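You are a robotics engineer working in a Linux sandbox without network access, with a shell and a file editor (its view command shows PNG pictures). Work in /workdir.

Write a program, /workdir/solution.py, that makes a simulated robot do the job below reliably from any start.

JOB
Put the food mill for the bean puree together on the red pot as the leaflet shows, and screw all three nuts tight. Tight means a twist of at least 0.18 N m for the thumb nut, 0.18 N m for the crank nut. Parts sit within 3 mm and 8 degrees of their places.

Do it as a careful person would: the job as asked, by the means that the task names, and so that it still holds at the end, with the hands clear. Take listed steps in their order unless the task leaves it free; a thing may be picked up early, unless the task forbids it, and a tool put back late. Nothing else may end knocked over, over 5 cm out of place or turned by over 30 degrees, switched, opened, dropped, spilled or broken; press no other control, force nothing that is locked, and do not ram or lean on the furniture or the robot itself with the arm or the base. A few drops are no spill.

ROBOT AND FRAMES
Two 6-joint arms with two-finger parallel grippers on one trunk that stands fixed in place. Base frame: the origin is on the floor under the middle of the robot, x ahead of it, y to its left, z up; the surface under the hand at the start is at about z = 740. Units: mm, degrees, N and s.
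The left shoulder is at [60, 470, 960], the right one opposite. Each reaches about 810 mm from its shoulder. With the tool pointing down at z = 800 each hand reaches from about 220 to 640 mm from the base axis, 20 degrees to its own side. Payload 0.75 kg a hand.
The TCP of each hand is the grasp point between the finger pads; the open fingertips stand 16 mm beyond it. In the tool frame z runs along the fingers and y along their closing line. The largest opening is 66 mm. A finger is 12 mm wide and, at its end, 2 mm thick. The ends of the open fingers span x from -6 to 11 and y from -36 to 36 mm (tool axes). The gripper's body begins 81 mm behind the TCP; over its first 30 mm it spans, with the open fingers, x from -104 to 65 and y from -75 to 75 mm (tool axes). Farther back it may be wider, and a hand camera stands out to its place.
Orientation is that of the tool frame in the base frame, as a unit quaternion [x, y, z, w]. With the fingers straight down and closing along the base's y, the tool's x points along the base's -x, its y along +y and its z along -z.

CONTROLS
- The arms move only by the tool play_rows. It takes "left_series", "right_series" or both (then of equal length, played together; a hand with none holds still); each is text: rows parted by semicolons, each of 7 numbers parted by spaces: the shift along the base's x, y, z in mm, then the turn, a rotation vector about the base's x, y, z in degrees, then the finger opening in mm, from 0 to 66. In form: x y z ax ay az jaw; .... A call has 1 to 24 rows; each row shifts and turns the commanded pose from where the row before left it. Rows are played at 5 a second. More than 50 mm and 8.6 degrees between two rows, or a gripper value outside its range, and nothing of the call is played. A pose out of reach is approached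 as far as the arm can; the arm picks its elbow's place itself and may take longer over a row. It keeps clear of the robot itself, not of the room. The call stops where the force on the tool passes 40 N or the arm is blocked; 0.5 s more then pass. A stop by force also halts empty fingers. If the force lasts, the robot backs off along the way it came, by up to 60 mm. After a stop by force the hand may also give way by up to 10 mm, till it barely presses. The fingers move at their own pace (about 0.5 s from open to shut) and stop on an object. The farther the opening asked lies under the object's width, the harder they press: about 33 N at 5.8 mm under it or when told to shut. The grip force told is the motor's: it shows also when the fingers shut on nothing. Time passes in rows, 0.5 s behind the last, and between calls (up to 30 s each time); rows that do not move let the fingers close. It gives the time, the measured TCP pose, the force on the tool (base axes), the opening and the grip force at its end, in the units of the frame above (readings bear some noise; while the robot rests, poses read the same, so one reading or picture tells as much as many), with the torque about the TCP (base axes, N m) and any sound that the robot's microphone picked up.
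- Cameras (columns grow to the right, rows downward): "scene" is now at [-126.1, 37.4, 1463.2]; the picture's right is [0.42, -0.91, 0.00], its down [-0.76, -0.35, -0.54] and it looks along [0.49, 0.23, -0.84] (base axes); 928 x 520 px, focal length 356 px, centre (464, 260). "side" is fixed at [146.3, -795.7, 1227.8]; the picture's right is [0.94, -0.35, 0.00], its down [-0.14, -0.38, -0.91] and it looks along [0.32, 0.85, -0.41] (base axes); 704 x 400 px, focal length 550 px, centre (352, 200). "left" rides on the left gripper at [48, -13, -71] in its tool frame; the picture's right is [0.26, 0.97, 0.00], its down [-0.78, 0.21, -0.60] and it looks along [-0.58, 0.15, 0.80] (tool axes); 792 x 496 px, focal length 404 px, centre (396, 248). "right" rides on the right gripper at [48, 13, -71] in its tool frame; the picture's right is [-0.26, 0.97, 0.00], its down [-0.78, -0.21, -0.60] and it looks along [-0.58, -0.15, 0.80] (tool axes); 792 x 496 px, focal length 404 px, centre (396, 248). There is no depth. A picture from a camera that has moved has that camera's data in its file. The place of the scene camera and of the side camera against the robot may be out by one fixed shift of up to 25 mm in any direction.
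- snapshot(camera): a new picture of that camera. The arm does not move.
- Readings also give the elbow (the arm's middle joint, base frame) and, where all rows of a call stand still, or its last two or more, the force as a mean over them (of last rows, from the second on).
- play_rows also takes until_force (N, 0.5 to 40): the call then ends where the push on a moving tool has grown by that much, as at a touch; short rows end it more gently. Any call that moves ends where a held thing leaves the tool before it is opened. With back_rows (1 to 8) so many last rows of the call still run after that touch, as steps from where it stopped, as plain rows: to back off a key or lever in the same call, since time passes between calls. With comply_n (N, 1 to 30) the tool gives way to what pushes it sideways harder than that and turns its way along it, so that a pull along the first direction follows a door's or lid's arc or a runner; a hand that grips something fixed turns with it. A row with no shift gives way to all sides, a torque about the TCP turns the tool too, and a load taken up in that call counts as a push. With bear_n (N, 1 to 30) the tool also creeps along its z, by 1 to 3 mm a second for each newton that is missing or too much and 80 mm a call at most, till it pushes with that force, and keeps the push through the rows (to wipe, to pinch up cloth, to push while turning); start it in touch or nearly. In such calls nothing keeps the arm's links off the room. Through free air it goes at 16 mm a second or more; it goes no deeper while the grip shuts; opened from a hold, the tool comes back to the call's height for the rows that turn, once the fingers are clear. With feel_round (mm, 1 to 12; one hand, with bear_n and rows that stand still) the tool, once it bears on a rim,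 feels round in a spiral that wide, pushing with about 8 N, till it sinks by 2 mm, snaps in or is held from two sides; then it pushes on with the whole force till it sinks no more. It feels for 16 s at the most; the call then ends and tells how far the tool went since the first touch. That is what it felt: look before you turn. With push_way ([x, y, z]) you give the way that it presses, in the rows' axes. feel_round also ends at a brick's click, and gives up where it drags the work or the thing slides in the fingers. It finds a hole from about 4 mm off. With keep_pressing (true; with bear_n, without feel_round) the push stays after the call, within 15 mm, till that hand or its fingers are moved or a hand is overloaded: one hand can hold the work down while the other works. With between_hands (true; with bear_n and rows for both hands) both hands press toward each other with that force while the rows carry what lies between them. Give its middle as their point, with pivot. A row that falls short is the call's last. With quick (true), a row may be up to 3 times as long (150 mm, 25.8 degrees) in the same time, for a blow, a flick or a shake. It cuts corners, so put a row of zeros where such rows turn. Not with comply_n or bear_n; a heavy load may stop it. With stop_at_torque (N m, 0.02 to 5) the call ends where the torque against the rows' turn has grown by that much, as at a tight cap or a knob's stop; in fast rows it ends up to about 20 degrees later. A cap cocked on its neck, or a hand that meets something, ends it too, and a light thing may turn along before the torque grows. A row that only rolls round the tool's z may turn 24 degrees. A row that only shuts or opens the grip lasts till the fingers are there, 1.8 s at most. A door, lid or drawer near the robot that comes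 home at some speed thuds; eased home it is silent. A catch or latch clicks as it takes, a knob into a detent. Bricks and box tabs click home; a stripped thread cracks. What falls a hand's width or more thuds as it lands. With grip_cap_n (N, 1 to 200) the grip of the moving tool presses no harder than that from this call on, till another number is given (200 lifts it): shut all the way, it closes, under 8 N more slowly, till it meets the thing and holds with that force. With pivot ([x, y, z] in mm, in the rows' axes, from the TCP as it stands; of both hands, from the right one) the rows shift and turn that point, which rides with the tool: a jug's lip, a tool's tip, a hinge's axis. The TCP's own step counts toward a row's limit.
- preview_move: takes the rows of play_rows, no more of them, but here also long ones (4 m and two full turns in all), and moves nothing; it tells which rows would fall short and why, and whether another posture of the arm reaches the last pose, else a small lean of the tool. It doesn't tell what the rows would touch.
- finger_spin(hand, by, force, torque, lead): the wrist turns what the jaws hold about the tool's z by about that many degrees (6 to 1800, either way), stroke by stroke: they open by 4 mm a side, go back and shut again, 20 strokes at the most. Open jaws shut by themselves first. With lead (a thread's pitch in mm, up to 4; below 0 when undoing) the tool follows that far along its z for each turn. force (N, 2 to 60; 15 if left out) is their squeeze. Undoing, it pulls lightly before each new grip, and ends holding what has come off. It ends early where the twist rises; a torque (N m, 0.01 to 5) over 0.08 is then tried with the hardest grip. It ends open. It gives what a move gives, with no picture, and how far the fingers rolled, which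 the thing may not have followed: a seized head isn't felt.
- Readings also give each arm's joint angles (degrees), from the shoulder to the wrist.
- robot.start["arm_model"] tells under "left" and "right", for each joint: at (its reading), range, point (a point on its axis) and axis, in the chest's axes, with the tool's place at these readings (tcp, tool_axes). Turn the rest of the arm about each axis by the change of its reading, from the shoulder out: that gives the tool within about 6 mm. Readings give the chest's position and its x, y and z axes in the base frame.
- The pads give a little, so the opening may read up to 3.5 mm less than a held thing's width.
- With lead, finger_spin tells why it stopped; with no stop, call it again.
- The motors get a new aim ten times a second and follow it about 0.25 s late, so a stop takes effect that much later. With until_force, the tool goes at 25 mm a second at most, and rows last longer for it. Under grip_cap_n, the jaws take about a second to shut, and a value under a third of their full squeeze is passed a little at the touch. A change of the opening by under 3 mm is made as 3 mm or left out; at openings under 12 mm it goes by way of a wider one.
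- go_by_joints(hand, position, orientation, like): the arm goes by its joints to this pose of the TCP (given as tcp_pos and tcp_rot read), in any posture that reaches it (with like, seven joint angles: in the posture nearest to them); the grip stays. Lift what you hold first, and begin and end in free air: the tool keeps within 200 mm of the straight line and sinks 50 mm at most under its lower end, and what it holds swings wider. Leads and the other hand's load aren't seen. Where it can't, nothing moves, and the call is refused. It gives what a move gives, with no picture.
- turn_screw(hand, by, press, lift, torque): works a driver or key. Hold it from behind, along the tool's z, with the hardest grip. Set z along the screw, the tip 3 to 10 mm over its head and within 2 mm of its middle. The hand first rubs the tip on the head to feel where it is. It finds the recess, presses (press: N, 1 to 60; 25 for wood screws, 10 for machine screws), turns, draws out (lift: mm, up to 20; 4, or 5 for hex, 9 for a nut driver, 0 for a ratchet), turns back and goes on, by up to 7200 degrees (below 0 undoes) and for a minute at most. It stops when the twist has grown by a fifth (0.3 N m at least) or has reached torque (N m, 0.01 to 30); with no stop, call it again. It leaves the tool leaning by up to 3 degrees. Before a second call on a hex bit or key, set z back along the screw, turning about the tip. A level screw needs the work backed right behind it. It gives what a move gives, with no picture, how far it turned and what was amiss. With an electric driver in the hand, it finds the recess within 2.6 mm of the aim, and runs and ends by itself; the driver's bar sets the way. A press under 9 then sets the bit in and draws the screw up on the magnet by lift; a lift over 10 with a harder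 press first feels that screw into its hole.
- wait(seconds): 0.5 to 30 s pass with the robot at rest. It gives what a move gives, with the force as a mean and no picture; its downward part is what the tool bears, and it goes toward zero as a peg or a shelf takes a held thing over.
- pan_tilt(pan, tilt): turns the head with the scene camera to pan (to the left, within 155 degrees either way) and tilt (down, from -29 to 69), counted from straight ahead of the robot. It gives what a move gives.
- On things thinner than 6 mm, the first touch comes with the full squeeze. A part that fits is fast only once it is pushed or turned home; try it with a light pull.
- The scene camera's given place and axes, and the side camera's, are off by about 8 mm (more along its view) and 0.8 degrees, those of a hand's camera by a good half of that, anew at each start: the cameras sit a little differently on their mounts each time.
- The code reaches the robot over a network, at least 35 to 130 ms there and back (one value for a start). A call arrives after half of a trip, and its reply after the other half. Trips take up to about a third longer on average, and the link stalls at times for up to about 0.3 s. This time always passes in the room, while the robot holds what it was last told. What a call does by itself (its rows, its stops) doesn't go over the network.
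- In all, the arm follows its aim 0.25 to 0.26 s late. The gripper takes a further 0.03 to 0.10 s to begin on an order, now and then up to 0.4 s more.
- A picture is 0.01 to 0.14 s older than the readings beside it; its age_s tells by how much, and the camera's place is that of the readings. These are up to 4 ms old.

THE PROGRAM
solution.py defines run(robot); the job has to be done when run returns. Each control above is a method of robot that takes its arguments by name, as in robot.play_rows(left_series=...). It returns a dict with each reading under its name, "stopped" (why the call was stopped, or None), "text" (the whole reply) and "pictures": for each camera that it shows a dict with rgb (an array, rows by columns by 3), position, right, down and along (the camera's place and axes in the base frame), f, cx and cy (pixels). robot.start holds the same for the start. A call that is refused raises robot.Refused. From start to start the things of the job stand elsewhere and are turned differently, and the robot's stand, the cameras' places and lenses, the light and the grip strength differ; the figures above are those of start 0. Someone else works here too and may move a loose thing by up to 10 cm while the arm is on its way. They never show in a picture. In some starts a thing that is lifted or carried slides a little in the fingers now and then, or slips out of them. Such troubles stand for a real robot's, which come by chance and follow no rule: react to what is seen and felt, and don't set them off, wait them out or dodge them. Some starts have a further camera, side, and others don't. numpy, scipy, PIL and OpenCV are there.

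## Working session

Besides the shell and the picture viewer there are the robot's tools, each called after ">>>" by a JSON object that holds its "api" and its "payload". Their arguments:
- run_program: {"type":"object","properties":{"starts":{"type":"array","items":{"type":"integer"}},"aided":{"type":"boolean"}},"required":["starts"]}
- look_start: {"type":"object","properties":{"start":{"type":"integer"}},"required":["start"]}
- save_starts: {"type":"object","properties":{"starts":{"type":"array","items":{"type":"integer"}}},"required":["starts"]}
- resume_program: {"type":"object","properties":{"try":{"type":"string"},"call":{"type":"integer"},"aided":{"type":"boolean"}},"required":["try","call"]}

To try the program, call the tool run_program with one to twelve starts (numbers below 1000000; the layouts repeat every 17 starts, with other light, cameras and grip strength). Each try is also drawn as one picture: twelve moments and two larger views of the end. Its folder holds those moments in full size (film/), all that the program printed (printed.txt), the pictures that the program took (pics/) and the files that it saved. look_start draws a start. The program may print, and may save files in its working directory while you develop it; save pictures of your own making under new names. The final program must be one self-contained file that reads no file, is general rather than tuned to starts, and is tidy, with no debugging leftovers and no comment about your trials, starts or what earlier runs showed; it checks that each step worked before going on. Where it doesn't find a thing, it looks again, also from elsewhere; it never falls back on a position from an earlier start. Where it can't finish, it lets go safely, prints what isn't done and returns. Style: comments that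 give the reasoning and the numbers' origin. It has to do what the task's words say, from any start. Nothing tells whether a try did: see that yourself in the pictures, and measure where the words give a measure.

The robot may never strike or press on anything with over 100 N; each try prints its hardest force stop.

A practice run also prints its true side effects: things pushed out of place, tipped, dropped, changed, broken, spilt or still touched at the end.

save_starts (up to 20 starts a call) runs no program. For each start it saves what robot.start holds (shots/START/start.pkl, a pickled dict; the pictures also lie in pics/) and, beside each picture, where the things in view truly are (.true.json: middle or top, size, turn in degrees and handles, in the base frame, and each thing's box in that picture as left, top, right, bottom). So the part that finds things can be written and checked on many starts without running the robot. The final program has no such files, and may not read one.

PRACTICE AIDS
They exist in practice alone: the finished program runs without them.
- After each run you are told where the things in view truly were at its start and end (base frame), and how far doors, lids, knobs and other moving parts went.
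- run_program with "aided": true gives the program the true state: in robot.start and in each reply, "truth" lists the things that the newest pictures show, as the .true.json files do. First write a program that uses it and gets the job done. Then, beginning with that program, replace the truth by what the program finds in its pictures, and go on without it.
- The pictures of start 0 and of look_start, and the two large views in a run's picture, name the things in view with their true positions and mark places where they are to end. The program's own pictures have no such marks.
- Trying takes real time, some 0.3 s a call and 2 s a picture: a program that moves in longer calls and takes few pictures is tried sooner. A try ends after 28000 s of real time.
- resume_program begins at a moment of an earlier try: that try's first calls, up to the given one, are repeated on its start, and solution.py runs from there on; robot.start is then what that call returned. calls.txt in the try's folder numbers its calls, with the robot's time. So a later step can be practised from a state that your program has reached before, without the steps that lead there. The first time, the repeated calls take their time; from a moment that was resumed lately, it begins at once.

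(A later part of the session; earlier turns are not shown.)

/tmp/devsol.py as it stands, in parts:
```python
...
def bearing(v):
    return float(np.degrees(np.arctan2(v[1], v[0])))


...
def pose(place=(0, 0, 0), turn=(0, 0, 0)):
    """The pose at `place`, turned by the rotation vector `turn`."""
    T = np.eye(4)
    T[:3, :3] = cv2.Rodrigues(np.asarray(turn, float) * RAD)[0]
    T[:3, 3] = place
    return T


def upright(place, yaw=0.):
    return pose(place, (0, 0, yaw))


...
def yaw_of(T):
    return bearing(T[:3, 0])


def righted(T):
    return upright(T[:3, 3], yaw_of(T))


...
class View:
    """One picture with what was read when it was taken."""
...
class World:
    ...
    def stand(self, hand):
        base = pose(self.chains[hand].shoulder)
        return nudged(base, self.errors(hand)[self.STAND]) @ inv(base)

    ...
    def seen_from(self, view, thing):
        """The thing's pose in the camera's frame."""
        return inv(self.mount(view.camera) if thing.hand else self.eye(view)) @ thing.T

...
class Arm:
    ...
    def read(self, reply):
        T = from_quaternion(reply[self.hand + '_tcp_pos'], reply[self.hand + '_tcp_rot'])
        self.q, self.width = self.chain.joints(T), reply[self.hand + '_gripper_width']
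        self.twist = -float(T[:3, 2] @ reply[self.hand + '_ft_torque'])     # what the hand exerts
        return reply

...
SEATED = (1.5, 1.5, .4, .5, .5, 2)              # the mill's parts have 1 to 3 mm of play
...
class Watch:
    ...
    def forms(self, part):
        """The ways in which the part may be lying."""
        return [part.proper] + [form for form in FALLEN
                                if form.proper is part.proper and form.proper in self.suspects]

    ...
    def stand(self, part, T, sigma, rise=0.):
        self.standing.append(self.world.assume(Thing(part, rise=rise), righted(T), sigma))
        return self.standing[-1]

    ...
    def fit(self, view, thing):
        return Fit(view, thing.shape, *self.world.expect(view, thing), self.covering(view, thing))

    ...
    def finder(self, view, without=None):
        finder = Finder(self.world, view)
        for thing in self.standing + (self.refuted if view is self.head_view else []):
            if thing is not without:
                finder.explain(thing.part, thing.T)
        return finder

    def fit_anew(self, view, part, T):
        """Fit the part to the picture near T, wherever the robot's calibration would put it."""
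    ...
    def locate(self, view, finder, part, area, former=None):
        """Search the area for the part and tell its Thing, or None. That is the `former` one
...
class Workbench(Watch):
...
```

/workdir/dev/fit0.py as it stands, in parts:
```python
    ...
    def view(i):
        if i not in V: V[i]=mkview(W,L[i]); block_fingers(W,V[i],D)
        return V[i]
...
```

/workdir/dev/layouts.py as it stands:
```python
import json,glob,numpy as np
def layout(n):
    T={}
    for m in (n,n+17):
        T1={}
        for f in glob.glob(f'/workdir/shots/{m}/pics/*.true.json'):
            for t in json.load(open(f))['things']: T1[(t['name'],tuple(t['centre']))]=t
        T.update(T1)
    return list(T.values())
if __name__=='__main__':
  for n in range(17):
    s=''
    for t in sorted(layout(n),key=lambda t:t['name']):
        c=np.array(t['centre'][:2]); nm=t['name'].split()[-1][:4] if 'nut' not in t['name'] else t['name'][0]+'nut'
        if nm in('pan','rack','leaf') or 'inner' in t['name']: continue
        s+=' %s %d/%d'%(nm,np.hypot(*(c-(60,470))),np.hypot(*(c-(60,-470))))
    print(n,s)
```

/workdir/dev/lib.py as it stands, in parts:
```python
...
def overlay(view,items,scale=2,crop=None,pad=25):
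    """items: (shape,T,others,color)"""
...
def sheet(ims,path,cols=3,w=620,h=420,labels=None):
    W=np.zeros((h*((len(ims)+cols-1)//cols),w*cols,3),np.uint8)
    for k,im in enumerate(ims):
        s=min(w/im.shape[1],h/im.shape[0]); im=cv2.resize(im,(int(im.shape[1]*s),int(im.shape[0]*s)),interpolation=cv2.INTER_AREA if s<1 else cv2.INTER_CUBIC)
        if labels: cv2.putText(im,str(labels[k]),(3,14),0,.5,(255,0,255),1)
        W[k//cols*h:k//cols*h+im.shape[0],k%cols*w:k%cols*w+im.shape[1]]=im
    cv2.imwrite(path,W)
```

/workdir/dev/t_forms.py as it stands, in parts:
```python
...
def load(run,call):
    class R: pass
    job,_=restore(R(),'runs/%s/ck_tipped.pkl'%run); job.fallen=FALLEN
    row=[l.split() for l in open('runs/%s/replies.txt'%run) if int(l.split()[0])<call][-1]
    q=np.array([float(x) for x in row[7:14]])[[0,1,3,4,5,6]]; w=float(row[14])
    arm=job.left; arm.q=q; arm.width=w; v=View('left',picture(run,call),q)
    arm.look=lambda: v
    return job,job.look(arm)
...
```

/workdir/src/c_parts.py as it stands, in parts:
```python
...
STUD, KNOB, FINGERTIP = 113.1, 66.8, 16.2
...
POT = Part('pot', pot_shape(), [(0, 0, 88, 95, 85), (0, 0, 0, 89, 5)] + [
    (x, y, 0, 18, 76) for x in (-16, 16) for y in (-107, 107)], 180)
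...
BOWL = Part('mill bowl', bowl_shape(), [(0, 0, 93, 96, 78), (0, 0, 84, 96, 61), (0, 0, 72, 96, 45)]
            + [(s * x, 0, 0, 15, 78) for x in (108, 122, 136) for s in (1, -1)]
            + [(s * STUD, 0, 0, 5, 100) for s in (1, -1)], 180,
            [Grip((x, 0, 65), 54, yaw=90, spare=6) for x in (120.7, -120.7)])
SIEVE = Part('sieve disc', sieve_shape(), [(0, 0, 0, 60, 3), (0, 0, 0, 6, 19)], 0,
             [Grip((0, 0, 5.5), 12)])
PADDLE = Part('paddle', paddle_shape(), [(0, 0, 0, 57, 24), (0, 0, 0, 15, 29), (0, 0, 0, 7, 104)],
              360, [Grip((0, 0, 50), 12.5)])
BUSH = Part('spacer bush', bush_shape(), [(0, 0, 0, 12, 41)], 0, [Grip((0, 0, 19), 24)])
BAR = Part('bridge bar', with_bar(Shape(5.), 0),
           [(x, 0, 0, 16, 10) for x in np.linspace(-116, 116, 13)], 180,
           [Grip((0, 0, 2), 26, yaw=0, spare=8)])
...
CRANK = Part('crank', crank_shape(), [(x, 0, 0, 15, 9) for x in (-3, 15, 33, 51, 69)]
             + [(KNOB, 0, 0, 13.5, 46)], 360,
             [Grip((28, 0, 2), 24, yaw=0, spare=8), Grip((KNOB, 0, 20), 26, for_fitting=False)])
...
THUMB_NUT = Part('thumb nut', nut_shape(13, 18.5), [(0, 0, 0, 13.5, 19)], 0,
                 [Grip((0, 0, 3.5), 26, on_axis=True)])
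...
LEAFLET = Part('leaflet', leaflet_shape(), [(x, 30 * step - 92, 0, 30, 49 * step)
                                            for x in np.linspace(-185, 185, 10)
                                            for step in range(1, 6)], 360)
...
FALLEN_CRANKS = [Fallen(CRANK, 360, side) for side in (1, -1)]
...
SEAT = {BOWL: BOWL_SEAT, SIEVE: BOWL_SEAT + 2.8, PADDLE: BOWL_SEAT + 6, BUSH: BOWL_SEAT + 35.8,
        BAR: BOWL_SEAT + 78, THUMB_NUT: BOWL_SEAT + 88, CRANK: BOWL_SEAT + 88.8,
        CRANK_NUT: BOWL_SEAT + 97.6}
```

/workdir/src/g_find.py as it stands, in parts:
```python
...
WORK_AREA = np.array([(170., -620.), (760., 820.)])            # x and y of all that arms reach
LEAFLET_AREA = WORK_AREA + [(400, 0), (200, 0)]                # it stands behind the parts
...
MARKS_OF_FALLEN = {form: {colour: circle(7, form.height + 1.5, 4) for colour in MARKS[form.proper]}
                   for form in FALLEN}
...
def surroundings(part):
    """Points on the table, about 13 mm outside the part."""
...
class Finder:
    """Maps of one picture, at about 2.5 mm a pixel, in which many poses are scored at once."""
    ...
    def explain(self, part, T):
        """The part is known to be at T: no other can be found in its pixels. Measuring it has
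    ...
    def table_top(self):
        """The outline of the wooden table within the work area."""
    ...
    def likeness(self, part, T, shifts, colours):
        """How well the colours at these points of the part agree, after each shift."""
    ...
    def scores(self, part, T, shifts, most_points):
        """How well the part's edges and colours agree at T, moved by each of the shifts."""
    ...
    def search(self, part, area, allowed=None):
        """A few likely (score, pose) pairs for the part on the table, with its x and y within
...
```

```bash
cd /workdir && cat dev/sim.py | head -40; cat dev/runpics.py; cat dev/t_forms2.py; cat dev/t_loc.py; ls runs/036_start85 runs/036_start85/pics | tail -60
```

```text
exec(open('/workdir/dev/lib.py').read().replace("os.path.dirname(os.path.abspath(__file__))","'/workdir/dev'"))
sys.path.insert(0,'/workdir/dev')
from layouts import layout
NAMES={'enamel pot':POT,'mill bowl':BOWL,'sieve disc':SIEVE,'mill paddle':PADDLE,'spacer bush':BUSH,'bridge bar':BAR,'crank':CRANK,'thumb nut':THUMB_NUT,'crank nut':CRANK_NUT}
def truth_pose(t):
    p=NAMES[t['name']]; c=np.array(t['centre'],float); c[2]=t['foot_top_z'][0]
    if p is CRANK: c-=33*heading(t['yaw'])
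    return upright(c,t['yaw'])
def layout_things(n):
    out=[]
    for t in layout(n):
        if t['name'] in NAMES and not any(p is NAMES[t['name']] and norm((T-truth_pose(t))[:2,3])<10 for p,T in out): out.append((NAMES[t['name']],truth_pose(t)))
    return out
def leaflet(n): return ([t for t in layout(n) if t['name']=='leaflet']+[dict(centre=[2000,0,0],yaw=0)])[0]
S=0.42
def px(p): return (int((760-p[1])*S),int((860-p[0])*S))
def plot(n,things,extra=()):
    im=np.full((int(860*S),int(1250*S),3),255,np.uint8)
    cv2.line(im,px((186,760)),px((186,-500)),(0,0,0),1)
    cv2.circle(im,px((60,470)),int(572*S),(255,150,150),1); cv2.circle(im,px((60,-470)),int(585*S),(150,150,255),1); cv2.circle(im,px((60,-470)),int(700*S),(200,200,255),1)
    L=leaflet(n); P=carried(upright(L['centre'],L['yaw']),[(-210,-96,0),(210,-96,0),(210,96,0),(-210,96,0)]); cv2.polylines(im,[np.array([px(p) for p in P])],True,(0,150,150),1)
    for col,lst in (((0,0,0),things),((0,160,0),extra)):
      for p,T in lst:
        for r in bodies_at(p,T): cv2.circle(im,px(r),int(r[3]*S),(0,0,255) if p in(POT,CRANK_NUT) and col==(0,0,0) else col,1)
        cv2.putText(im,p.name.split()[-1][:3] if p is not THUMB_NUT else 'tn',px(T[:3,3]+(0,-14,0)),0,.35,(200,0,200),1)
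    cv2.putText(im,str(n),(5,20),0,.7,(0,0,0),2)
    return im
import glob,json,cv2,numpy as np,functools,os
@functools.lru_cache(None)
def _index(run):
    calls=[int(l.split()[0]) for l in open('/workdir/runs/%s/calls.txt'%run) if 'snapshot' in l]
    files=[f for f in sorted(glob.glob('/workdir/runs/%s/pics/*.png'%run),key=lambda f:int(os.path.basename(f).split('_')[0])) if not os.path.basename(f).startswith('000')]
    return dict(zip(calls[-len(files):],files))
def picfile(run,call): return _index(run)[call]
def picture(run,call):
    f=picfile(run,call); p=json.load(open(f[:-4]+'.json')); p['rgb']=cv2.imread(f)[...,::-1].copy(); return p
import sys,glob,re
exec(open('/tmp/sol_forms.py').read()); exec(open('/workdir/dev/runpics.py').read())
def note(*a): pass
def trace(*a): pass
for d in sorted(glob.glob('runs/027*')+glob.glob('runs/030*')):
    run=d[5:]
    class R: pass
    job,_=restore(R(),sorted(glob.glob(d+'/ck_9_*.pkl'))[0]); job.fallen=FALLEN; job.standing=[]; job.mill=[]
    rows=[l.split() for l in open(d+'/replies.txt')]
    truth=[(int(m[1]),NAMES[m[2]],np.array([float(x) for x in m[3].split(',')]),m[4]) for m in (re.match(r'(\d+) (.*?) \[(.*?)\] yaw \S+ tilt (\S+)',l) for l in open(d+'/truth.txt'))]
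    for l in open(d+'/notes.txt'):
        m=re.match(r"\[(\d+) \d+s\] plan (thumb nut|crank nut|spacer bush) \('(\w+)', (\S+), (\S+),",l)
        if not m or run=='030_start72' and int(m[1])>698: continue
        call,part=int(m[1]),NAMES[m[2]]
        hand='left' if 'left' in picfile(run,call) else 'right'; arm=getattr(job,hand)
        row=[r for r in rows if int(r[0])<call][-1]; k=row.index('L' if hand=='left' else 'R')
        q=np.array([float(x) for x in row[k+4:k+11]])[[0,1,3,4,5,6]]
        arm.q=q; arm.width=float(row[k+11]); v=View(hand,picture(run,call),q); arm.look=lambda: v; v=job.look(arm)
        eye=job.world.eye(v); Ps=[p for c,pt,p,_ in truth if c==call and pt is part and p[2]<800]
        if not Ps: continue
        P=min(Ps,key=lambda p:norm(p-eye[:3,3]))[:2]
        t=job.locate(v,job.finder(v),part,P+np.array([[-40],[40]])); job.standing=[]
        print(run,call,hand,part.name,'tilt',m[5],'->',t and ('up' if t.part is part else 'WRONG %s %d'%(t.part.name,t.part.period)),t and (t.place[:2]-P).round(),flush=True)
# t_loc.py run:start:pic:part ...   offline inspect on a saved picture
exec(open('/workdir/dev/sim.py').read())
import time
def note(*a): print('   ',*a)
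ims=[]
def trace(b,view,thing,fit,good):
    print('    fit',thing.part.name,'%.2f %.2f'%(fit.support,fit.shown)); ims.append(overlay(view,[(thing.part.shape,fit.T)]))
class R:
    def snapshot(s,camera): return {'pictures':{camera:s.p}}
for a in sys.argv[1:]:
    run,n,pic,name=a.split(':'); n=int(n); d='/workdir/runs/%03d_start%d/pics/'%(int(run),n); part=globals()[name]
    r=R(); r.start=pickle.load(open('/workdir/shots/%d/start.pkl'%n,'rb')); job=Workbench(r)
    f=glob.glob(d+'%03d_*.json'%int(pic))[0]; r.p=json.load(open(f)); r.p['rgb']=cv2.imread(f[:-4]+'png')[...,::-1]
    arm=job.left if 'left' in f else job.right
    arm.q=arm.chain.joints(View('x',r.p).given@inv(job.world.mounts[arm.hand]))
    Tt=[T for p,T in layout_things(n%17) if p is part][0]
    former=job.stand(part,shifted(Tt,(25,-10,0)),(15,15,.2,.1,.1,3)); view=job.look(arm); t0=time.time()
    F=job.finder(view,former); area=former.place[:2]+np.array([[-125],[125]])
    print(a,[(round(s,2),(T-Tt)[:2,3].round()) for s,T in F.search(part,area)])
    t=job.locate(view,F,part,area,former); print('   ->',t and ((t.T-Tt)[:3,3],wrap(yaw_of(t.T)-yaw_of(Tt),part.period or 1)),'%.1fs'%(time.time()-t0))
sheet(ims,'/tmp/fs.png',3,520,326)
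895_left.json
895_left.png
898_left.json
898_left.png
904_scene.json
904_scene.png
906_left.json
906_left.png
909_left.json
909_left.png
912_left.json
912_left.png
920_scene.json
920_scene.png
922_left.json
922_left.png
925_left.json
925_left.png
928_left.json
928_left.png
935_scene.json
935_scene.png
937_left.json
937_left.png
940_left.json
940_left.png
943_left.json
943_left.png
949_scene.json
949_scene.png
951_left.json
951_left.png
954_left.json
954_left.png
957_left.json
957_left.png
967_scene.json
967_scene.png
969_left.json
969_left.png
971_left.json
971_left.png
973_scene.json
973_scene.png
975_left.json
975_left.png
978_left.json
978_left.png
981_left.json
981_left.png
985_scene.json
985_scene.png
987_left.json
987_left.png
990_left.json
990_left.png
993_left.json
993_left.png
999_scene.json
999_scene.png
```

```bash
cd /workdir && sed -n 50,120p src/m_nuts.py; cat src/e_world.py
```

```text
        self.steady_crank()
        arm.roll(roll)
        self.drags.append(abs(arm.twist))
        if not self.confirm(self.look(arm), nut, NUDGED):
            raise Trouble('the %s is not seen on its thread' % nut.part.name)
        self.centre_on(nut, 0., within=1.6)
        arm.grip(0)
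        note('regrip: nut up', self.height_of(nut), nut.place[:2], 'w', arm.width, 'drag', self.drags[-1])
        if not nut.part.grips[0].agrees(arm.width):
            raise Trouble('the %s is not between the fingers' % nut.part.name)
        arm.relax(FOLLOW)

    def tighten(self, nut, rolls):
        """Turn on in small steps and tell whether the nut got tight, or False if it doesn't bear
        yet. Fingers that slip walk off the nut, so they grip anew after ten steps; and the
        longer they slip, the less margin is asked for."""
        arm, step = self.left, STEP[nut.part]
        for enough in np.linspace(0.28, 0.19, 6):
            self.regrip(nut, np.clip(arm.rolled - 10 * step, rolls[0], rolls[1] - 11 * step))
            twists, drag = [0.], float(np.median(self.drags))
            while len(twists) <= 10 and np.mean(twists[-2:]) < TIGHT:
                arm.roll(arm.rolled + step)
                twists.append(arm.twist - drag)
            note('tighten', drag, np.array(twists))
            if np.mean(twists[-2:]) >= TIGHT or np.mean(twists[-6:]) > enough:
                return True
            if np.mean(twists[-6:]) < 0.07:
                return False
        raise Trouble('the fingers slip on the %s' % nut.part.name)

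    def screw(self, nut, rolls):
        """Run the nut, which the fingers hold, down stroke by stroke till the twist rises, then
        tighten it. A twist that rises early comes from a finger that has met something."""
        arm = self.left
        for _ in range(int(1.7 * THREAD / (rolls[1] - rolls[0])) + 3):
            start, stopped = arm.rolled, None
            if start < rolls[1] - 15:
                stopped = arm.roll(rolls[1], 11., stop_at_torque=0.11)['stopped']
            self.turned += arm.rolled - start
            note('stroke', self.turned / 360, arm.twist, stopped and stopped[20:70])
            nearly_down = self.turned > .75 * THREAD or self.height_of(nut) < 2
            if stopped and nearly_down and self.tighten(nut, rolls):
                self.tight.append(nut)
                arm.relax()
                self.withdraw(arm, LET_GO)
                return
            self.regrip(nut, rolls[0])
        raise Trouble('the %s does not get tight' % nut.part.name)

    def hold_nut(self, part, rolls):
        """Have the fingers shut on a nut that is on its thread: the last one if that isn't
        tight yet, or else a new one."""
        arm, nut = self.left, self.mill[-1]
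        if nut.part is part and nut not in self.tight:
            roll = np.mean(rolls)
            facing = upright((0, 0, 0), bearing(nut.place - arm.chain.shoulder) - roll) @ DOWN
            self.travel(arm, self.overhead(arm, shifted(facing, nut.place)))
            arm.jaw = LET_GO
            for above in (25, 1.5):
                self.confirm(self.look(arm), nut, NUDGED)
                self.centre_on(nut, above, within=2.)
            self.regrip(nut, rolls[0])
            return nut
        self.insert(part, (rolls[0], rolls[1] - 40))
        held, self.held['left'] = self.held['left'], None
        self.mill.append(self.stand(part, arm.tool @ held.T, SEATED, None))
        arm.relax(FOLLOW)
        self.turned, self.drags = 0., []
        return self.mill[-1]

    def screw_thumb_nut(self):


# ----------------------------------------------------------------------------------------
# Where things are and how the robot is really built: one least-squares problem over all fits.
# ----------------------------------------------------------------------------------------

class Chain:
    """The joints of one arm: waist, shoulder, elbow, forearm roll, wrist pitch, wrist roll.
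    With all at zero the arm points straight up. Lengths come from the robot's arm_model."""

    def __init__(self, start, hand):
        model = start['arm_model'][hand]
        used = [i for i, (low, high) in enumerate(model['range']) if high > low]
        points = np.array(model['point'], float)[used]
        self.limits = np.array(model['range'], float)[used]
        self.shoulder = points[1] + np.rint(start['chest position'])
        self.sense = float(np.sign(model['axis'][0][2]))       # the left arm is a mirror image
        self.upper, self.fore = norm(points[2] - points[1]), norm(points[4] - points[2])
        self.hand = norm(model['tcp'] - points[4])
        # The elbow stands to the front of the upper arm's line by this angle.
        self.crook = np.arccos((points[2] - points[1])[2] / self.upper) / RAD
        forward = heading(self.sense * model['at'][0]) @ (points[2] - points[1])
        self.crook = np.sign(forward) * self.crook - model['at'][1]

    def frames(self, q):
        """The pose of each joint's link, and last that of the tool."""
        s, T, out = self.sense, pose(self.shoulder), []
        elbow = self.upper * np.array([np.sin(self.crook * RAD), 0, np.cos(self.crook * RAD)])
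        for place, turn in (((0, 0, 0), (0, 0, s * q[0])), ((0, 0, 0), (0, q[1], 0)),
                            (elbow, (0, q[2], 0)), ((0, 0, self.fore), (0, 0, s * q[3])),
                            ((0, 0, 0), (0, q[4], 0)), ((0, 0, self.hand), (0, 0, s * q[5]))):
            T = T @ pose(place, turn)
            out.append(T)
        return out

    def tool(self, q):
        return self.frames(q)[-1]

    def axes(self, q):
        """Direction of each joint's axis, and a point on it."""
        F = self.frames(q)
        return (np.array([f[:3, 1] if i in (1, 2, 4) else self.sense * f[:3, 2]
                          for i, f in enumerate(F)]), np.array([f[:3, 3] for f in F]))

    def stretch(self, T):
        """Distance from the shoulder to the wrist when the tool is at T."""
        return norm(T[:3, 3] - self.hand * T[:3, 2] - self.shoulder)

    def joints(self, T):
        """The joint angles (elbow up, wrist bent down) for tool pose T, or for the nearest."""
        wrist = T[:3, 3] - self.hand * T[:3, 2] - self.shoulder
        a, b, waist = self.upper, self.fore, bearing(wrist)
        bend = np.arccos(np.clip((wrist @ wrist - a * a - b * b) / (2 * a * b), -1, 1))
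        rise = np.arctan2(norm(wrist[:2]), wrist[2]) - np.arctan2(b * np.sin(bend),
                                                                  a + b * np.cos(bend))
        M = (inv(upright((0, 0, 0), waist) @ pose(turn=(0, (rise + bend) / RAD, 0))) @ T)
        return np.array([self.sense * waist, rise / RAD - self.crook, bend / RAD + self.crook,
                         self.sense * bearing(M[:2, 2]), np.arccos(np.clip(M[2, 2], -1, 1)) / RAD,
                         self.sense * bearing((-M[2, 0], M[2, 1]))])

    def levers(self, q):
        """How far elbow, wrist and TCP stand out beyond the joint before them, in metres."""
        F = self.frames(q)
        return np.diff([F[0][:3, 0] @ F[i][:3, 3] for i in (1, 2, 4, 5)]) / 1000

    def weight(self, q):
        """Gravity's torque on shoulder, elbow and wrist pitch, each about 1 at full stretch."""
        upper, fore, hand = self.levers(q)
        return np.array([0, 1.8 * upper + 1.3 * fore + 0.4 * hand, 2.8 * fore + 0.8 * hand, 0,
                         5 * hand, 0])


class Thing:
    """A part on the table, on other parts or in a hand, with the fits since it last moved."""

    def __init__(self, part, hand=None, rise=None):
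        """`rise` is the height of its underside above the table, if that is known."""
        self.part, self.hand, self.rise = part, hand, rise
        self.shape, self.inspected = part and part.shape, False
        self.T = self.prior = self.firmness = self.fits = None
        # Its covariance if the robot's unknowns were known, and how it follows them.
        self.covariance = self.follows = None

    @property
    def place(self):
        return self.T[:3, 3].copy()


class World:
    """The unknowns are the table's height, each camera's place on its mount, each arm's joint
    zeros, sag and stand, and the pose of every Thing."""

    MOUNT, ZERO, SAG, STAND = slice(0, 6), slice(6, 12), slice(12, 18), slice(18, 24)
    # Priors, from the errors that the robot's description gives for cameras and readings.
    ARM_SIGMA = ([3, 3, 6, .5, .5, .5] + [1, 1, 1, 2, 2, 2.5] + [1e-3, .2, .2, 1e-3, .2, 1e-3]
                 + [2, 2, 1, .15, .15, 1e-3])
    HEAD_SIGMA = [15, 15, 15, .8, .8, .8] + [1e-3] * 18
    JITTER = np.array([.15, .15, .15, .04, .04, .04])          # of one picture's camera pose

    def __init__(self, start):
        self.chains = {hand: Chain(start, hand) for hand in ('left', 'right')}
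        self.mounts = {}
        for hand in self.chains:
            tool = from_quaternion(start[hand + '_tcp_pos'], start[hand + '_tcp_rot'])
            self.mounts[hand] = inv(tool) @ View(hand, start['pictures'][hand]).given
        self.first = {'left': 1, 'right': 25, 'scene': 49}
        sigma = np.array([4.] + 2 * self.ARM_SIGMA + self.HEAD_SIGMA)
        self.values, self.covariance = np.zeros(len(sigma)), np.diag(sigma ** 2)
        # The normal equations of the priors and of the forgotten fits.
        self.firmness, self.pull = np.diag(sigma ** -2), np.zeros(len(sigma))
        self.things = []

    @property
    def table(self):
        return 740. + self.values[0]

    def errors(self, camera):
        return self.values[self.first[camera]:self.first[camera] + 24]

    def true_joints(self, hand, q):
        errors = self.errors(hand)
        return q + errors[self.ZERO] + errors[self.SAG] * self.chains[hand].weight(q)

    def stand(self, hand):
        base = pose(self.chains[hand].shoulder)
        return nudged(base, self.errors(hand)[self.STAND]) @ inv(base)

    def tool(self, hand, q):
        """Where the tool truly is when the joints read q."""
        return self.stand(hand) @ self.chains[hand].tool(self.true_joints(hand, q))

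    def joints_for(self, hand, T):
        """What the joints read when the tool truly is at T."""
        true = self.chains[hand].joints(inv(self.stand(hand)) @ T)
        return 2 * true - self.true_joints(hand, true)

    def mount(self, hand):
        return nudged(self.mounts[hand], self.errors(hand)[self.MOUNT])

    def eye(self, view):
        """Where the camera truly was."""
        if view.joints is None:
            return nudged(view.given, self.errors('scene')[self.MOUNT])
        return self.tool(view.camera, view.joints) @ self.mount(view.camera)

    def seen_from(self, view, thing):
        """The thing's pose in the camera's frame."""
        return inv(self.mount(view.camera) if thing.hand else self.eye(view)) @ thing.T

    def assume(self, thing, T, sigma):
        """Start afresh with the thing at T in the base frame; `sigma` tells how sure that is
        along the part's own axes. In a hand, both go by the tool's axes, and the part pivots
        between the pads."""
        if thing in self.things:
            self.forget(thing)
        if thing.rise is not None:
            T = shifted(T, UP * (self.table + thing.rise - T[2, 3]))
        spread = np.diag(np.array(sigma, float))
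        if thing.hand:
            R, lever = T[:3, :3].T, T[:3, 3] - PAD
            spread = np.block([[R, R @ np.cross(np.eye(3), lever).T * RAD], [0 * R, R]]) @ spread
        thing.T, thing.prior, thing.fits = T, T, []
        thing.firmness = np.linalg.inv(spread @ spread.T)
        self.things.append(thing)
        self.condense(thing)
        return thing

    def suppose(self, thing, T, sigma):
        """The same for a trial, which is not kept."""
        self.things.remove(self.assume(thing, T, sigma))
        return thing

    def forget(self, thing):
        """Keep just what the thing's fits tell about the robot."""
        H, g, _ = self.condense(thing)
        self.firmness, self.pull = self.firmness + H, self.pull + g + H @ self.values
        self.things.remove(thing)

    def sensitivity(self, view, thing):
        """The thing's pose in the camera's frame, and how it changes with the robot's unknowns
        and with the camera's own jitter."""
        T = self.seen_from(view, thing)

        def about(axes, points):                # the camera turns: the thing goes the other way
            return np.c_[np.cross(axes, points) * RAD, -axes].T

        def frame_moves(F):
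            slide = np.r_[-F[:3, :3], np.zeros((3, 3))]
            return np.c_[slide, about(F[:3, :3].T, F[:3, 3])]

        whole = np.zeros((6, len(self.values)))
        J = whole[:, self.first[view.camera]:]
        J[:, self.MOUNT] = frame_moves(inv(T))
        if view.joints is not None and not thing.hand:
            chain = self.chains[view.camera]
            axes, points = chain.axes(self.true_joints(view.camera, view.joints))
            local = inv(thing.T) @ self.stand(view.camera)
            J[:, self.ZERO] = about(axes @ local[:3, :3].T, carried(local, points))
            J[:, self.SAG] = J[:, self.ZERO] * chain.weight(view.joints)
            J[:, self.STAND] = frame_moves(local @ pose(chain.shoulder))
        return T, whole, J[:, self.MOUNT] * self.JITTER * (0.5 if thing.hand else 1)

    def expect(self, view, thing):
        """The pose in which the picture should show the thing, and its covariance."""
        T, J, jitter = self.sensitivity(view, thing)
        J = J + thing.follows
        return T, J @ self.covariance @ J.T + thing.covariance + jitter @ jitter.T

    def condense(self, thing, fresh=None):
        """The normal equations that the thing gives for the robot's unknowns once its own are
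        eliminated, and its own step. A fit that disagrees with the others counts less."""
        n = len(self.values)
        H, g, firm = np.zeros((n + 6, n + 6)), np.zeros(n + 6), thing.firmness.copy()
        if thing.rise is not None:
            pair, tie, firm[2, 2] = [0, n + 2], np.array([1, -1]) * firm[2, 2], 0
            H[np.ix_(pair, pair)] += np.array([tie, -tie])
            g[pair] += tie * (thing.T[2, 3] - self.table - thing.rise)
        H[n:, n:] += firm
        g[n:] += firm @ change_between(thing.T, thing.prior)
        for fit in thing.fits:
            T, J, jitter = self.sensitivity(fit, thing)
            noise = fit.root @ jitter
            white = np.linalg.inv(np.linalg.cholesky(np.eye(6) + noise @ noise.T))
            miss = white @ (fit.wish - fit.root @ change_between(fit.T, T))
            J = white @ fit.root @ np.c_[J, np.eye(6)]
            weight = 1. if fit is fresh else 1 / (1 + miss @ miss / 25)
            H, g = H + weight * J.T @ J, g + weight * J.T @ miss
        thing.covariance = np.linalg.inv(H[n:, n:])
        thing.follows = -thing.covariance @ H[n:, :n]
        step = thing.covariance @ g[n:]
        return H[:n, :n] + H[:n, n:] @ thing.follows, g[:n] - H[:n, n:] @ step, step

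    def learn(self, thing, fit):
        """Take in one more fit, by two Gauss-Newton steps."""
        thing.fits.append(fit)
        for fresh in (fit, None):
            Hs, gs, steps = zip(*(self.condense(other, fresh) for other in self.things))
            self.covariance = np.linalg.inv(self.firmness + sum(Hs))
            change = self.covariance @ (self.pull - self.firmness @ self.values + sum(gs))
            self.values += change
            for other, step in zip(self.things, steps):
                other.T = nudged(other.T, step + other.follows @ change)
```

```bash
cd /workdir && cat dev/lib.py | head -30; ls runs/036_start85/pics/*scene.png | xargs -n1 basename | tr '\n' ' '; cat runs/036_start85/printed.txt | head -20
cat > dev/t_fcrank.py <<'EOF'
exec(open('/workdir/dev/sim.py').read())
import time
def note(*a): print('   ',*[np.round(x,2) if isinstance(x,(float,np.floating,np.ndarray)) else x for x in a])
ims=[]
def trace(b,view,thing,fit,good): pass
class R:
    def snapshot(s,camera): return {'pictures':{camera:s.p}}
def pic(f):
    p=json.load(open(f[:-4]+'.json')); p['rgb']=cv2.imread(f)[...,::-1].copy(); return p
run,n=sys.argv[1],int(sys.argv[1].split('start')[1])
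r=R(); r.start=pickle.load(open('/workdir/shots/%d/start.pkl'%(n if os.path.exists('/workdir/shots/%d'%n) else n%17),'rb'))
for a in sys.argv[2:]:
    job=Workbench(r); r.p=pic('/workdir/runs/%s/pics/%s_scene.png'%(run,a)); view=View('scene',r.p)
    job.head_view,job.table_top=view,Finder(job.world,view).table_top()
    job.suspects={CRANK}
    F=job.finder(view); t0=time.time()
    for form in job.forms(CRANK):
        print(a,form.name,getattr(form,'side',0),[(round(s,2),T[:2,3].round(),round(yaw_of(T)),round(job.fit_anew(view,form,T).support,2)) for s,T in F.search(form,WORK_AREA,job.table_top)])
    t=job.locate(view,F,CRANK,WORK_AREA); print('%.1fs'%(time.time()-t0), t and (t.part.name,getattr(t.part,'side',0)))
    if t:
        im=overlay(view,[(t.part.shape,job.world.seen_from(view,t))]); ims.append(im)
sheet(ims,'/tmp/fs.png',2,928,520)
EOF
python dev/t_fcrank.py 036_start85 654 904
```

```text
import glob,os,pickle,json,sys
_src=os.path.join(os.path.dirname(os.path.abspath(__file__)),'..','src')
for _f in sorted(glob.glob(_src+'/[a-y]_*.py')): exec(compile(open(_f).read(),_f,'exec'))
np.set_printoptions(suppress=True,linewidth=200,precision=2)
def overlay(view,items,scale=2,crop=None,pad=25):
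    """items: (shape,T,others,color)"""
    im=cv2.resize(view.rgb[...,::-1],None,fx=scale,fy=scale,interpolation=cv2.INTER_CUBIC); allp=[]
    for it in items:
        o=Outline(view,it[0],it[1],it[2] if len(it)>2 else ())
        for p in o.pixels: cv2.circle(im,tuple(np.rint(((p+.5)*scale-.5)*16).astype(int)),16,it[3] if len(it)>3 else (0,255,0),-1,cv2.LINE_AA,4)
        allp.append(o.pixels)
    allp=np.vstack(allp) if allp else []
    if crop and len(allp):
        lo=np.maximum((allp.min(0)-pad)*scale,0).astype(int); hi=((allp.max(0)+pad)*scale).astype(int); im=im[lo[1]:hi[1],lo[0]:hi[0]]
    return im
def sheet(ims,path,cols=3,w=620,h=420,labels=None):
    W=np.zeros((h*((len(ims)+cols-1)//cols),w*cols,3),np.uint8)
    for k,im in enumerate(ims):
        s=min(w/im.shape[1],h/im.shape[0]); im=cv2.resize(im,(int(im.shape[1]*s),int(im.shape[0]*s)),interpolation=cv2.INTER_AREA if s<1 else cv2.INTER_CUBIC)
        if labels: cv2.putText(im,str(labels[k]),(3,14),0,.5,(255,0,255),1)
        W[k//cols*h:k//cols*h+im.shape[0],k%cols*w:k%cols*w+im.shape[1]]=im
    cv2.imwrite(path,W)
000_scene.png 006_scene.png 030_scene.png 035_scene.png 074_scene.png 1014_scene.png 101_scene.png 1028_scene.png 1042_scene.png 1059_scene.png 1075_scene.png 1089_scene.png 1103_scene.png 1123_scene.png 1129_scene.png 1152_scene.png 1191_scene.png 1221_scene.png 1252_scene.png 126_scene.png 1283_scene.png 1313_scene.png 159_scene.png 187_scene.png 222_scene.png 260_scene.png 266_scene.png 284_scene.png 303_scene.png 307_scene.png 339_scene.png 360_scene.png 471_scene.png 495_scene.png 609_scene.png 632_scene.png 654_scene.png 660_scene.png 674_scene.png 688_scene.png 702_scene.png 717_scene.png 731_scene.png 745_scene.png 759_scene.png 773_scene.png 788_scene.png 811_scene.png 817_scene.png 831_scene.png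 846_scene.png 862_scene.png 876_scene.png 890_scene.png 904_scene.png 920_scene.png 935_scene.png 949_scene.png 967_scene.png 973_scene.png 985_scene.png 999_scene.png Trouble with the bridge bar: the left arm was stopped: stopped in row 7 (left hand): the held thing left the tool; the commanded pose is now the measured one.
Trouble with the crank: the left arm was stopped: stopped in row 9 (left hand): the held thing left the tool; the commanded pose is now the measured one.
Trouble with the crank: the crank could not be taken up.
Trouble with the crank: the crank could not be taken up.
Trouble with the crank: the crank could not be taken up.
Trouble with the crank nut: the crank is not seen by the right hand.
Trouble with the crank nut: the crank is not seen by the right hand.
Trouble with the crank nut: the crank is not seen by the right hand.
Trouble with the crank nut: the crank is not seen by the right hand.
Trouble with the crank nut: the crank is not seen by the right hand.
Trouble with the crank nut: the crank is not seen by the right hand.
Not done: crank nut, setting crank and bowl square.
654 crank 0 [(0.29, array([470., 318.]), 30, 0.43), (0.32, array([547., 124.]), 30, 0.43), (0.28, array([646., -62.]), -90, 0.33)]
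654 fallen crank 1 [(0.56, array([ 690., -137.]), -102, 0.49), (0.46, array([ 645., -130.]), -102, 0.41), (0.55, array([ 758., -147.]), -102, 0.77)]
654 fallen crank -1 [(0.4, array([ 710., -144.]), -102, 0.5), (0.49, array([ 740., -150.]), -102, 0.63), (0.32, array([750., 340.]), 102, 0.68)]
    found fallen crank 360 worth 0.42 [ 792.04 -152.08  740.91] -98.16 None
24.5s ('fallen crank', 1)
904 crank 0 [(0.29, array([470., 318.]), 30, 0.43), (0.33, array([547., 124.]), 30, 0.42), (0.28, array([646., -62.]), -90, 0.34)]
904 fallen crank 1 [(0.56, array([ 690., -137.]), -102, 0.49), (0.46, array([ 645., -130.]), -102, 0.43), (0.55, array([ 758., -147.]), -102, 0.77)]
904 fallen crank -1 [(0.4, array([ 710., -144.]), -102, 0.5), (0.5, array([ 728., -148.]), -102, 0.52), (0.32, array([750., 340.]), 102, 0.68)]
    found fallen crank 360 worth 0.42 [ 791.06 -151.92  740.95] -98.16 None
17.5s ('fallen crank', 1)
```

View /tmp/fs.png

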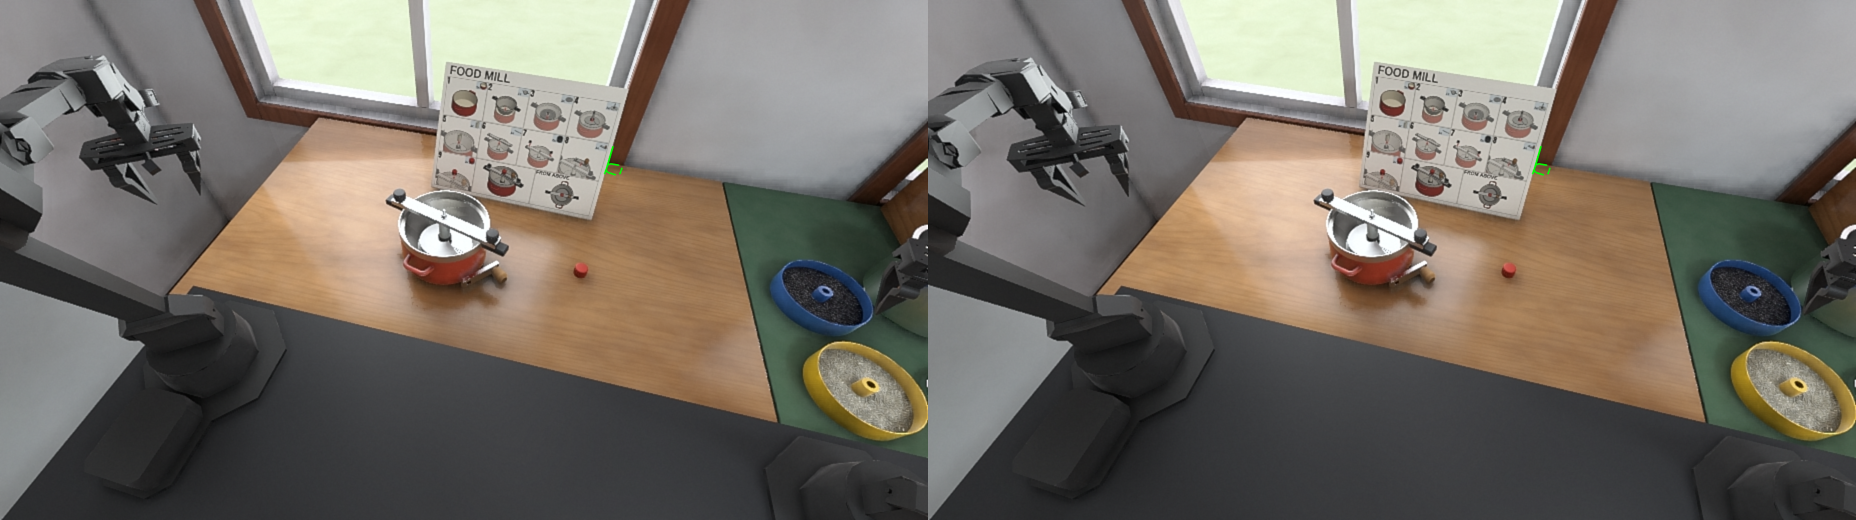

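```bash
cd /workdir && python - <<'EOF'
s=open('dev/t_fcrank.py').read()
s=s.replace("    job.suspects={CRANK}\n","""    F=job.finder(view)
    for part in (POT,LEAFLET):
        t=job.locate(view,F,part,LEAFLET_AREA if part is LEAFLET else WORK_AREA); F.explain(t.part,t.T)
    pot=job.standing[0]; job.mill=[pot]
    for part,x in ((BOWL,0),(SIEVE,0),(PADDLE,0),(BUSH,0),(BAR,0),(THUMB_NUT,STUD),(THUMB_NUT,-STUD)):
        job.mill.append(job.stand(part,pot.T@pose((x,0,SEAT[part])),SEATED,SEAT[part]))
    job.suspects={CRANK}
""").replace("ims.append(im)","ims.append(im[300:680,600:1300])").replace("2,928,520","2,900,500")
open('dev/t_fcrank.py','w').write(s)
EOF
python dev/t_fcrank.py 036_start85 654 904
```

```text
    found pot 180 worth 0.16 [438.37 204.94 741.26] 71.1 None
    found leaflet 360 worth 0.33 [722.65  84.87 740.68] -92.51 None
654 crank 0 [(0.25, array([722., 732.]), 0, 0.34), (0.16, array([ 313., -462.]), -126, 0.16), (0.18, array([420.,  12.]), 132, 0.25)]
654 fallen crank 1 [(0.23, array([485., 702.]), -96, 0.28), (0.24, array([608., 696.]), -90, 0.34), (0.24, array([ 465., -433.]), 90, 0.32)]
654 fallen crank -1 [(0.24, array([328., 710.]), -102, 0.32), (0.29, array([610., 694.]), -96, 0.32), (0.25, array([ 233., -436.]), 90, 0.38)]
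20.9s None
    found pot 180 worth 0.16 [438.25 204.89 741.26] 71.14 None
    found leaflet 360 worth 0.33 [722.73  84.79 740.69] -92.5 None
904 crank 0 [(0.25, array([722., 732.]), 0, 0.33), (0.16, array([ 313., -462.]), -126, 0.16), (0.18, array([416.,  10.]), 132, 0.24)]
904 fallen crank 1 [(0.23, array([490., 702.]), -96, 0.26), (0.24, array([608., 696.]), -90, 0.33), (0.23, array([ 372., -432.]), 96, 0.28)]
904 fallen crank -1 [(0.23, array([336., 710.]), -102, 0.32), (0.29, array([612., 694.]), -96, 0.32), (0.24, array([ 233., -436.]), 90, 0.38)]
20.0s NoneTraceback (most recent call last):
  File "/workdir/dev/t_fcrank.py", line 28, in <module>
    sheet(ims,'/tmp/fs.png',2,900,500)
    ~~~~~^^^^^^^^^^^^^^^^^^^^^^^^^^^^^
  File "<string>", line 22, in sheet
cv2.error: OpenCV(4.12.0) /io/opencv/modules/imgcodecs/src/loadsave.cpp:1146: error: (-215:Assertion failed) !_img.empty() in function 'imwrite'
```

```bash
cd /workdir && python - <<'EOF'
s=open('dev/t_fcrank.py').read()
s=s.replace("    for form in job.forms(CRANK):\n","""    m=cv2.resize((F.maps[0]<0).astype(np.uint8),view.rgb.shape[1::-1],interpolation=cv2.INTER_NEAREST)>0
    im=view.rgb[...,::-1].copy(); ims.append(cv2.resize(im[170:320,370:600],None,fx=4,fy=4,interpolation=cv2.INTER_CUBIC)); im[m]=im[m]//2+(100,0,0); ims.append(cv2.resize(im[170:320,370:600],None,fx=4,fy=4,interpolation=cv2.INTER_CUBIC))
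    for form in job.forms(CRANK):
        print('near',[(round(s,2),T[:2,3].round(),round(yaw_of(T)),round(job.fit_anew(view,form,T).support,2)) for s,T in F.search(form,np.array([[330,0],[470,140]]),job.table_top)])
""")
open('dev/t_fcrank.py','w').write(s)
EOF
python dev/t_fcrank.py 036_start85 654
```

```text
    found pot 180 worth 0.16 [438.37 204.94 741.26] 71.1 None
    found leaflet 360 worth 0.33 [722.65  84.87 740.68] -92.51 None
near [(0.18, array([414.,  10.]), 132, 0.24)]
654 crank 0 [(0.25, array([722., 732.]), 0, 0.34), (0.16, array([ 313., -462.]), -126, 0.16), (0.18, array([420.,  12.]), 132, 0.25)]
near [(0.23, array([376.,  62.]), 84, 0.43)]
654 fallen crank 1 [(0.23, array([485., 702.]), -96, 0.28), (0.24, array([608., 696.]), -90, 0.34), (0.24, array([ 465., -433.]), 90, 0.32)]
near [(0.24, array([378.,  64.]), 84, 0.35)]
654 fallen crank -1 [(0.24, array([328., 710.]), -102, 0.32), (0.29, array([610., 694.]), -96, 0.32), (0.25, array([ 233., -436.]), 90, 0.38)]
43.8s None
```

View /tmp/fs.png

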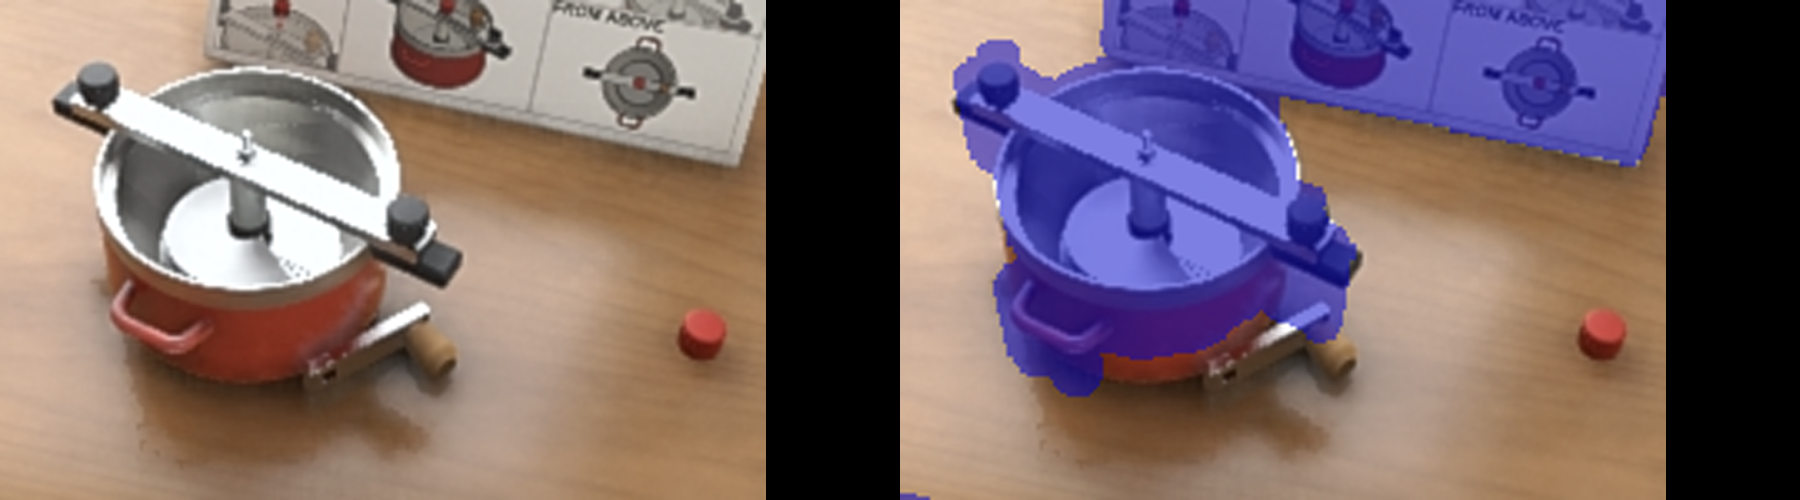

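```bash
cd /workdir && python - <<'EOF'
s=open('dev/t_fcrank.py').read()
a=s.index("    for form in job.forms(CRANK):\n"); b=s.index("sheet(ims")
s=s[:a]+'''    ims=[]
    eye=job.world.eye(view)
    def onplane(u,v,z):
        d=eye[:3,:3]@np.r_[(np.array([u,v])-view.centre)/view.f,1]; return eye[:3,3]+d*(z-eye[2,3])/d[2]
    knob=onplane(370+(1330-900)/768*230,170+345/500*150,753); end=onplane(370+(1210-900)/768*230,170+362/500*150,764); corner=onplane(370+(1328-900)/768*230,170+308/500*150,764)
    print(knob,end,corner)
    yaw=bearing(corner-end)
    res=[]
    for form in FALLEN_CRANKS:
        for y in (yaw+90,yaw-90):
            T=upright((*knob[:2],job.world.table),y); fit=job.fit_anew(view,form,T); T=righted(eye@fit.T)
            z=np.zeros((1,3))
            print(form.side,round(y),T[:3,3],yaw_of(T),'sup',fit.support,fit.shown,'score',F.scores(form,T,z,400),'calm',F.likeness(form,T,z,{'calm':surroundings(form)}),[(c,F.likeness(form,T,z,{c:m})) for c,m in MARKS_OF_FALLEN[form].items()])
            ims.append(overlay(view,[(form.shape,fit.T)],4)[170*4:320*4,370*4:600*4])
'''+s[b:]
open('dev/t_fcrank2.py','w').write(s)
EOF
python dev/t_fcrank2.py 036_start85 654
```

```text
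    found pot 180 worth 0.16 [438.37 204.94 741.26] 71.1 None
    found leaflet 360 worth 0.33 [722.65  84.87 740.68] -92.51 None
[396.29  67.89 753.  ] [356.49 138.69 764.  ] [417.39  74.16 764.  ]
1 43 [404.64  68.   742.59] 47.399191673847554 sup 0.3991374870861423 1.0 score [0.02] calm [0.65] [('pale', array([0.35])), ('warm', array([0.2]))]
1 -137 [404.04  71.74 742.33] -110.69353373111859 sup 0.405140377355051 1.0 score [0.05] calm [0.68] [('pale', array([0.36])), ('warm', array([0.43]))]
-1 43 [398.7   58.62 741.31] 55.50151410743269 sup 0.28218198015917695 1.0 score [0.1] calm [0.77] [('pale', array([0.72])), ('warm', array([0.55]))]
-1 -137 [397.05  70.65 740.24] -131.6028186711199 sup 0.542288302131663 1.0 score [0.17] calm [0.55] [('pale', array([0.48])), ('warm', array([0.89]))]
```

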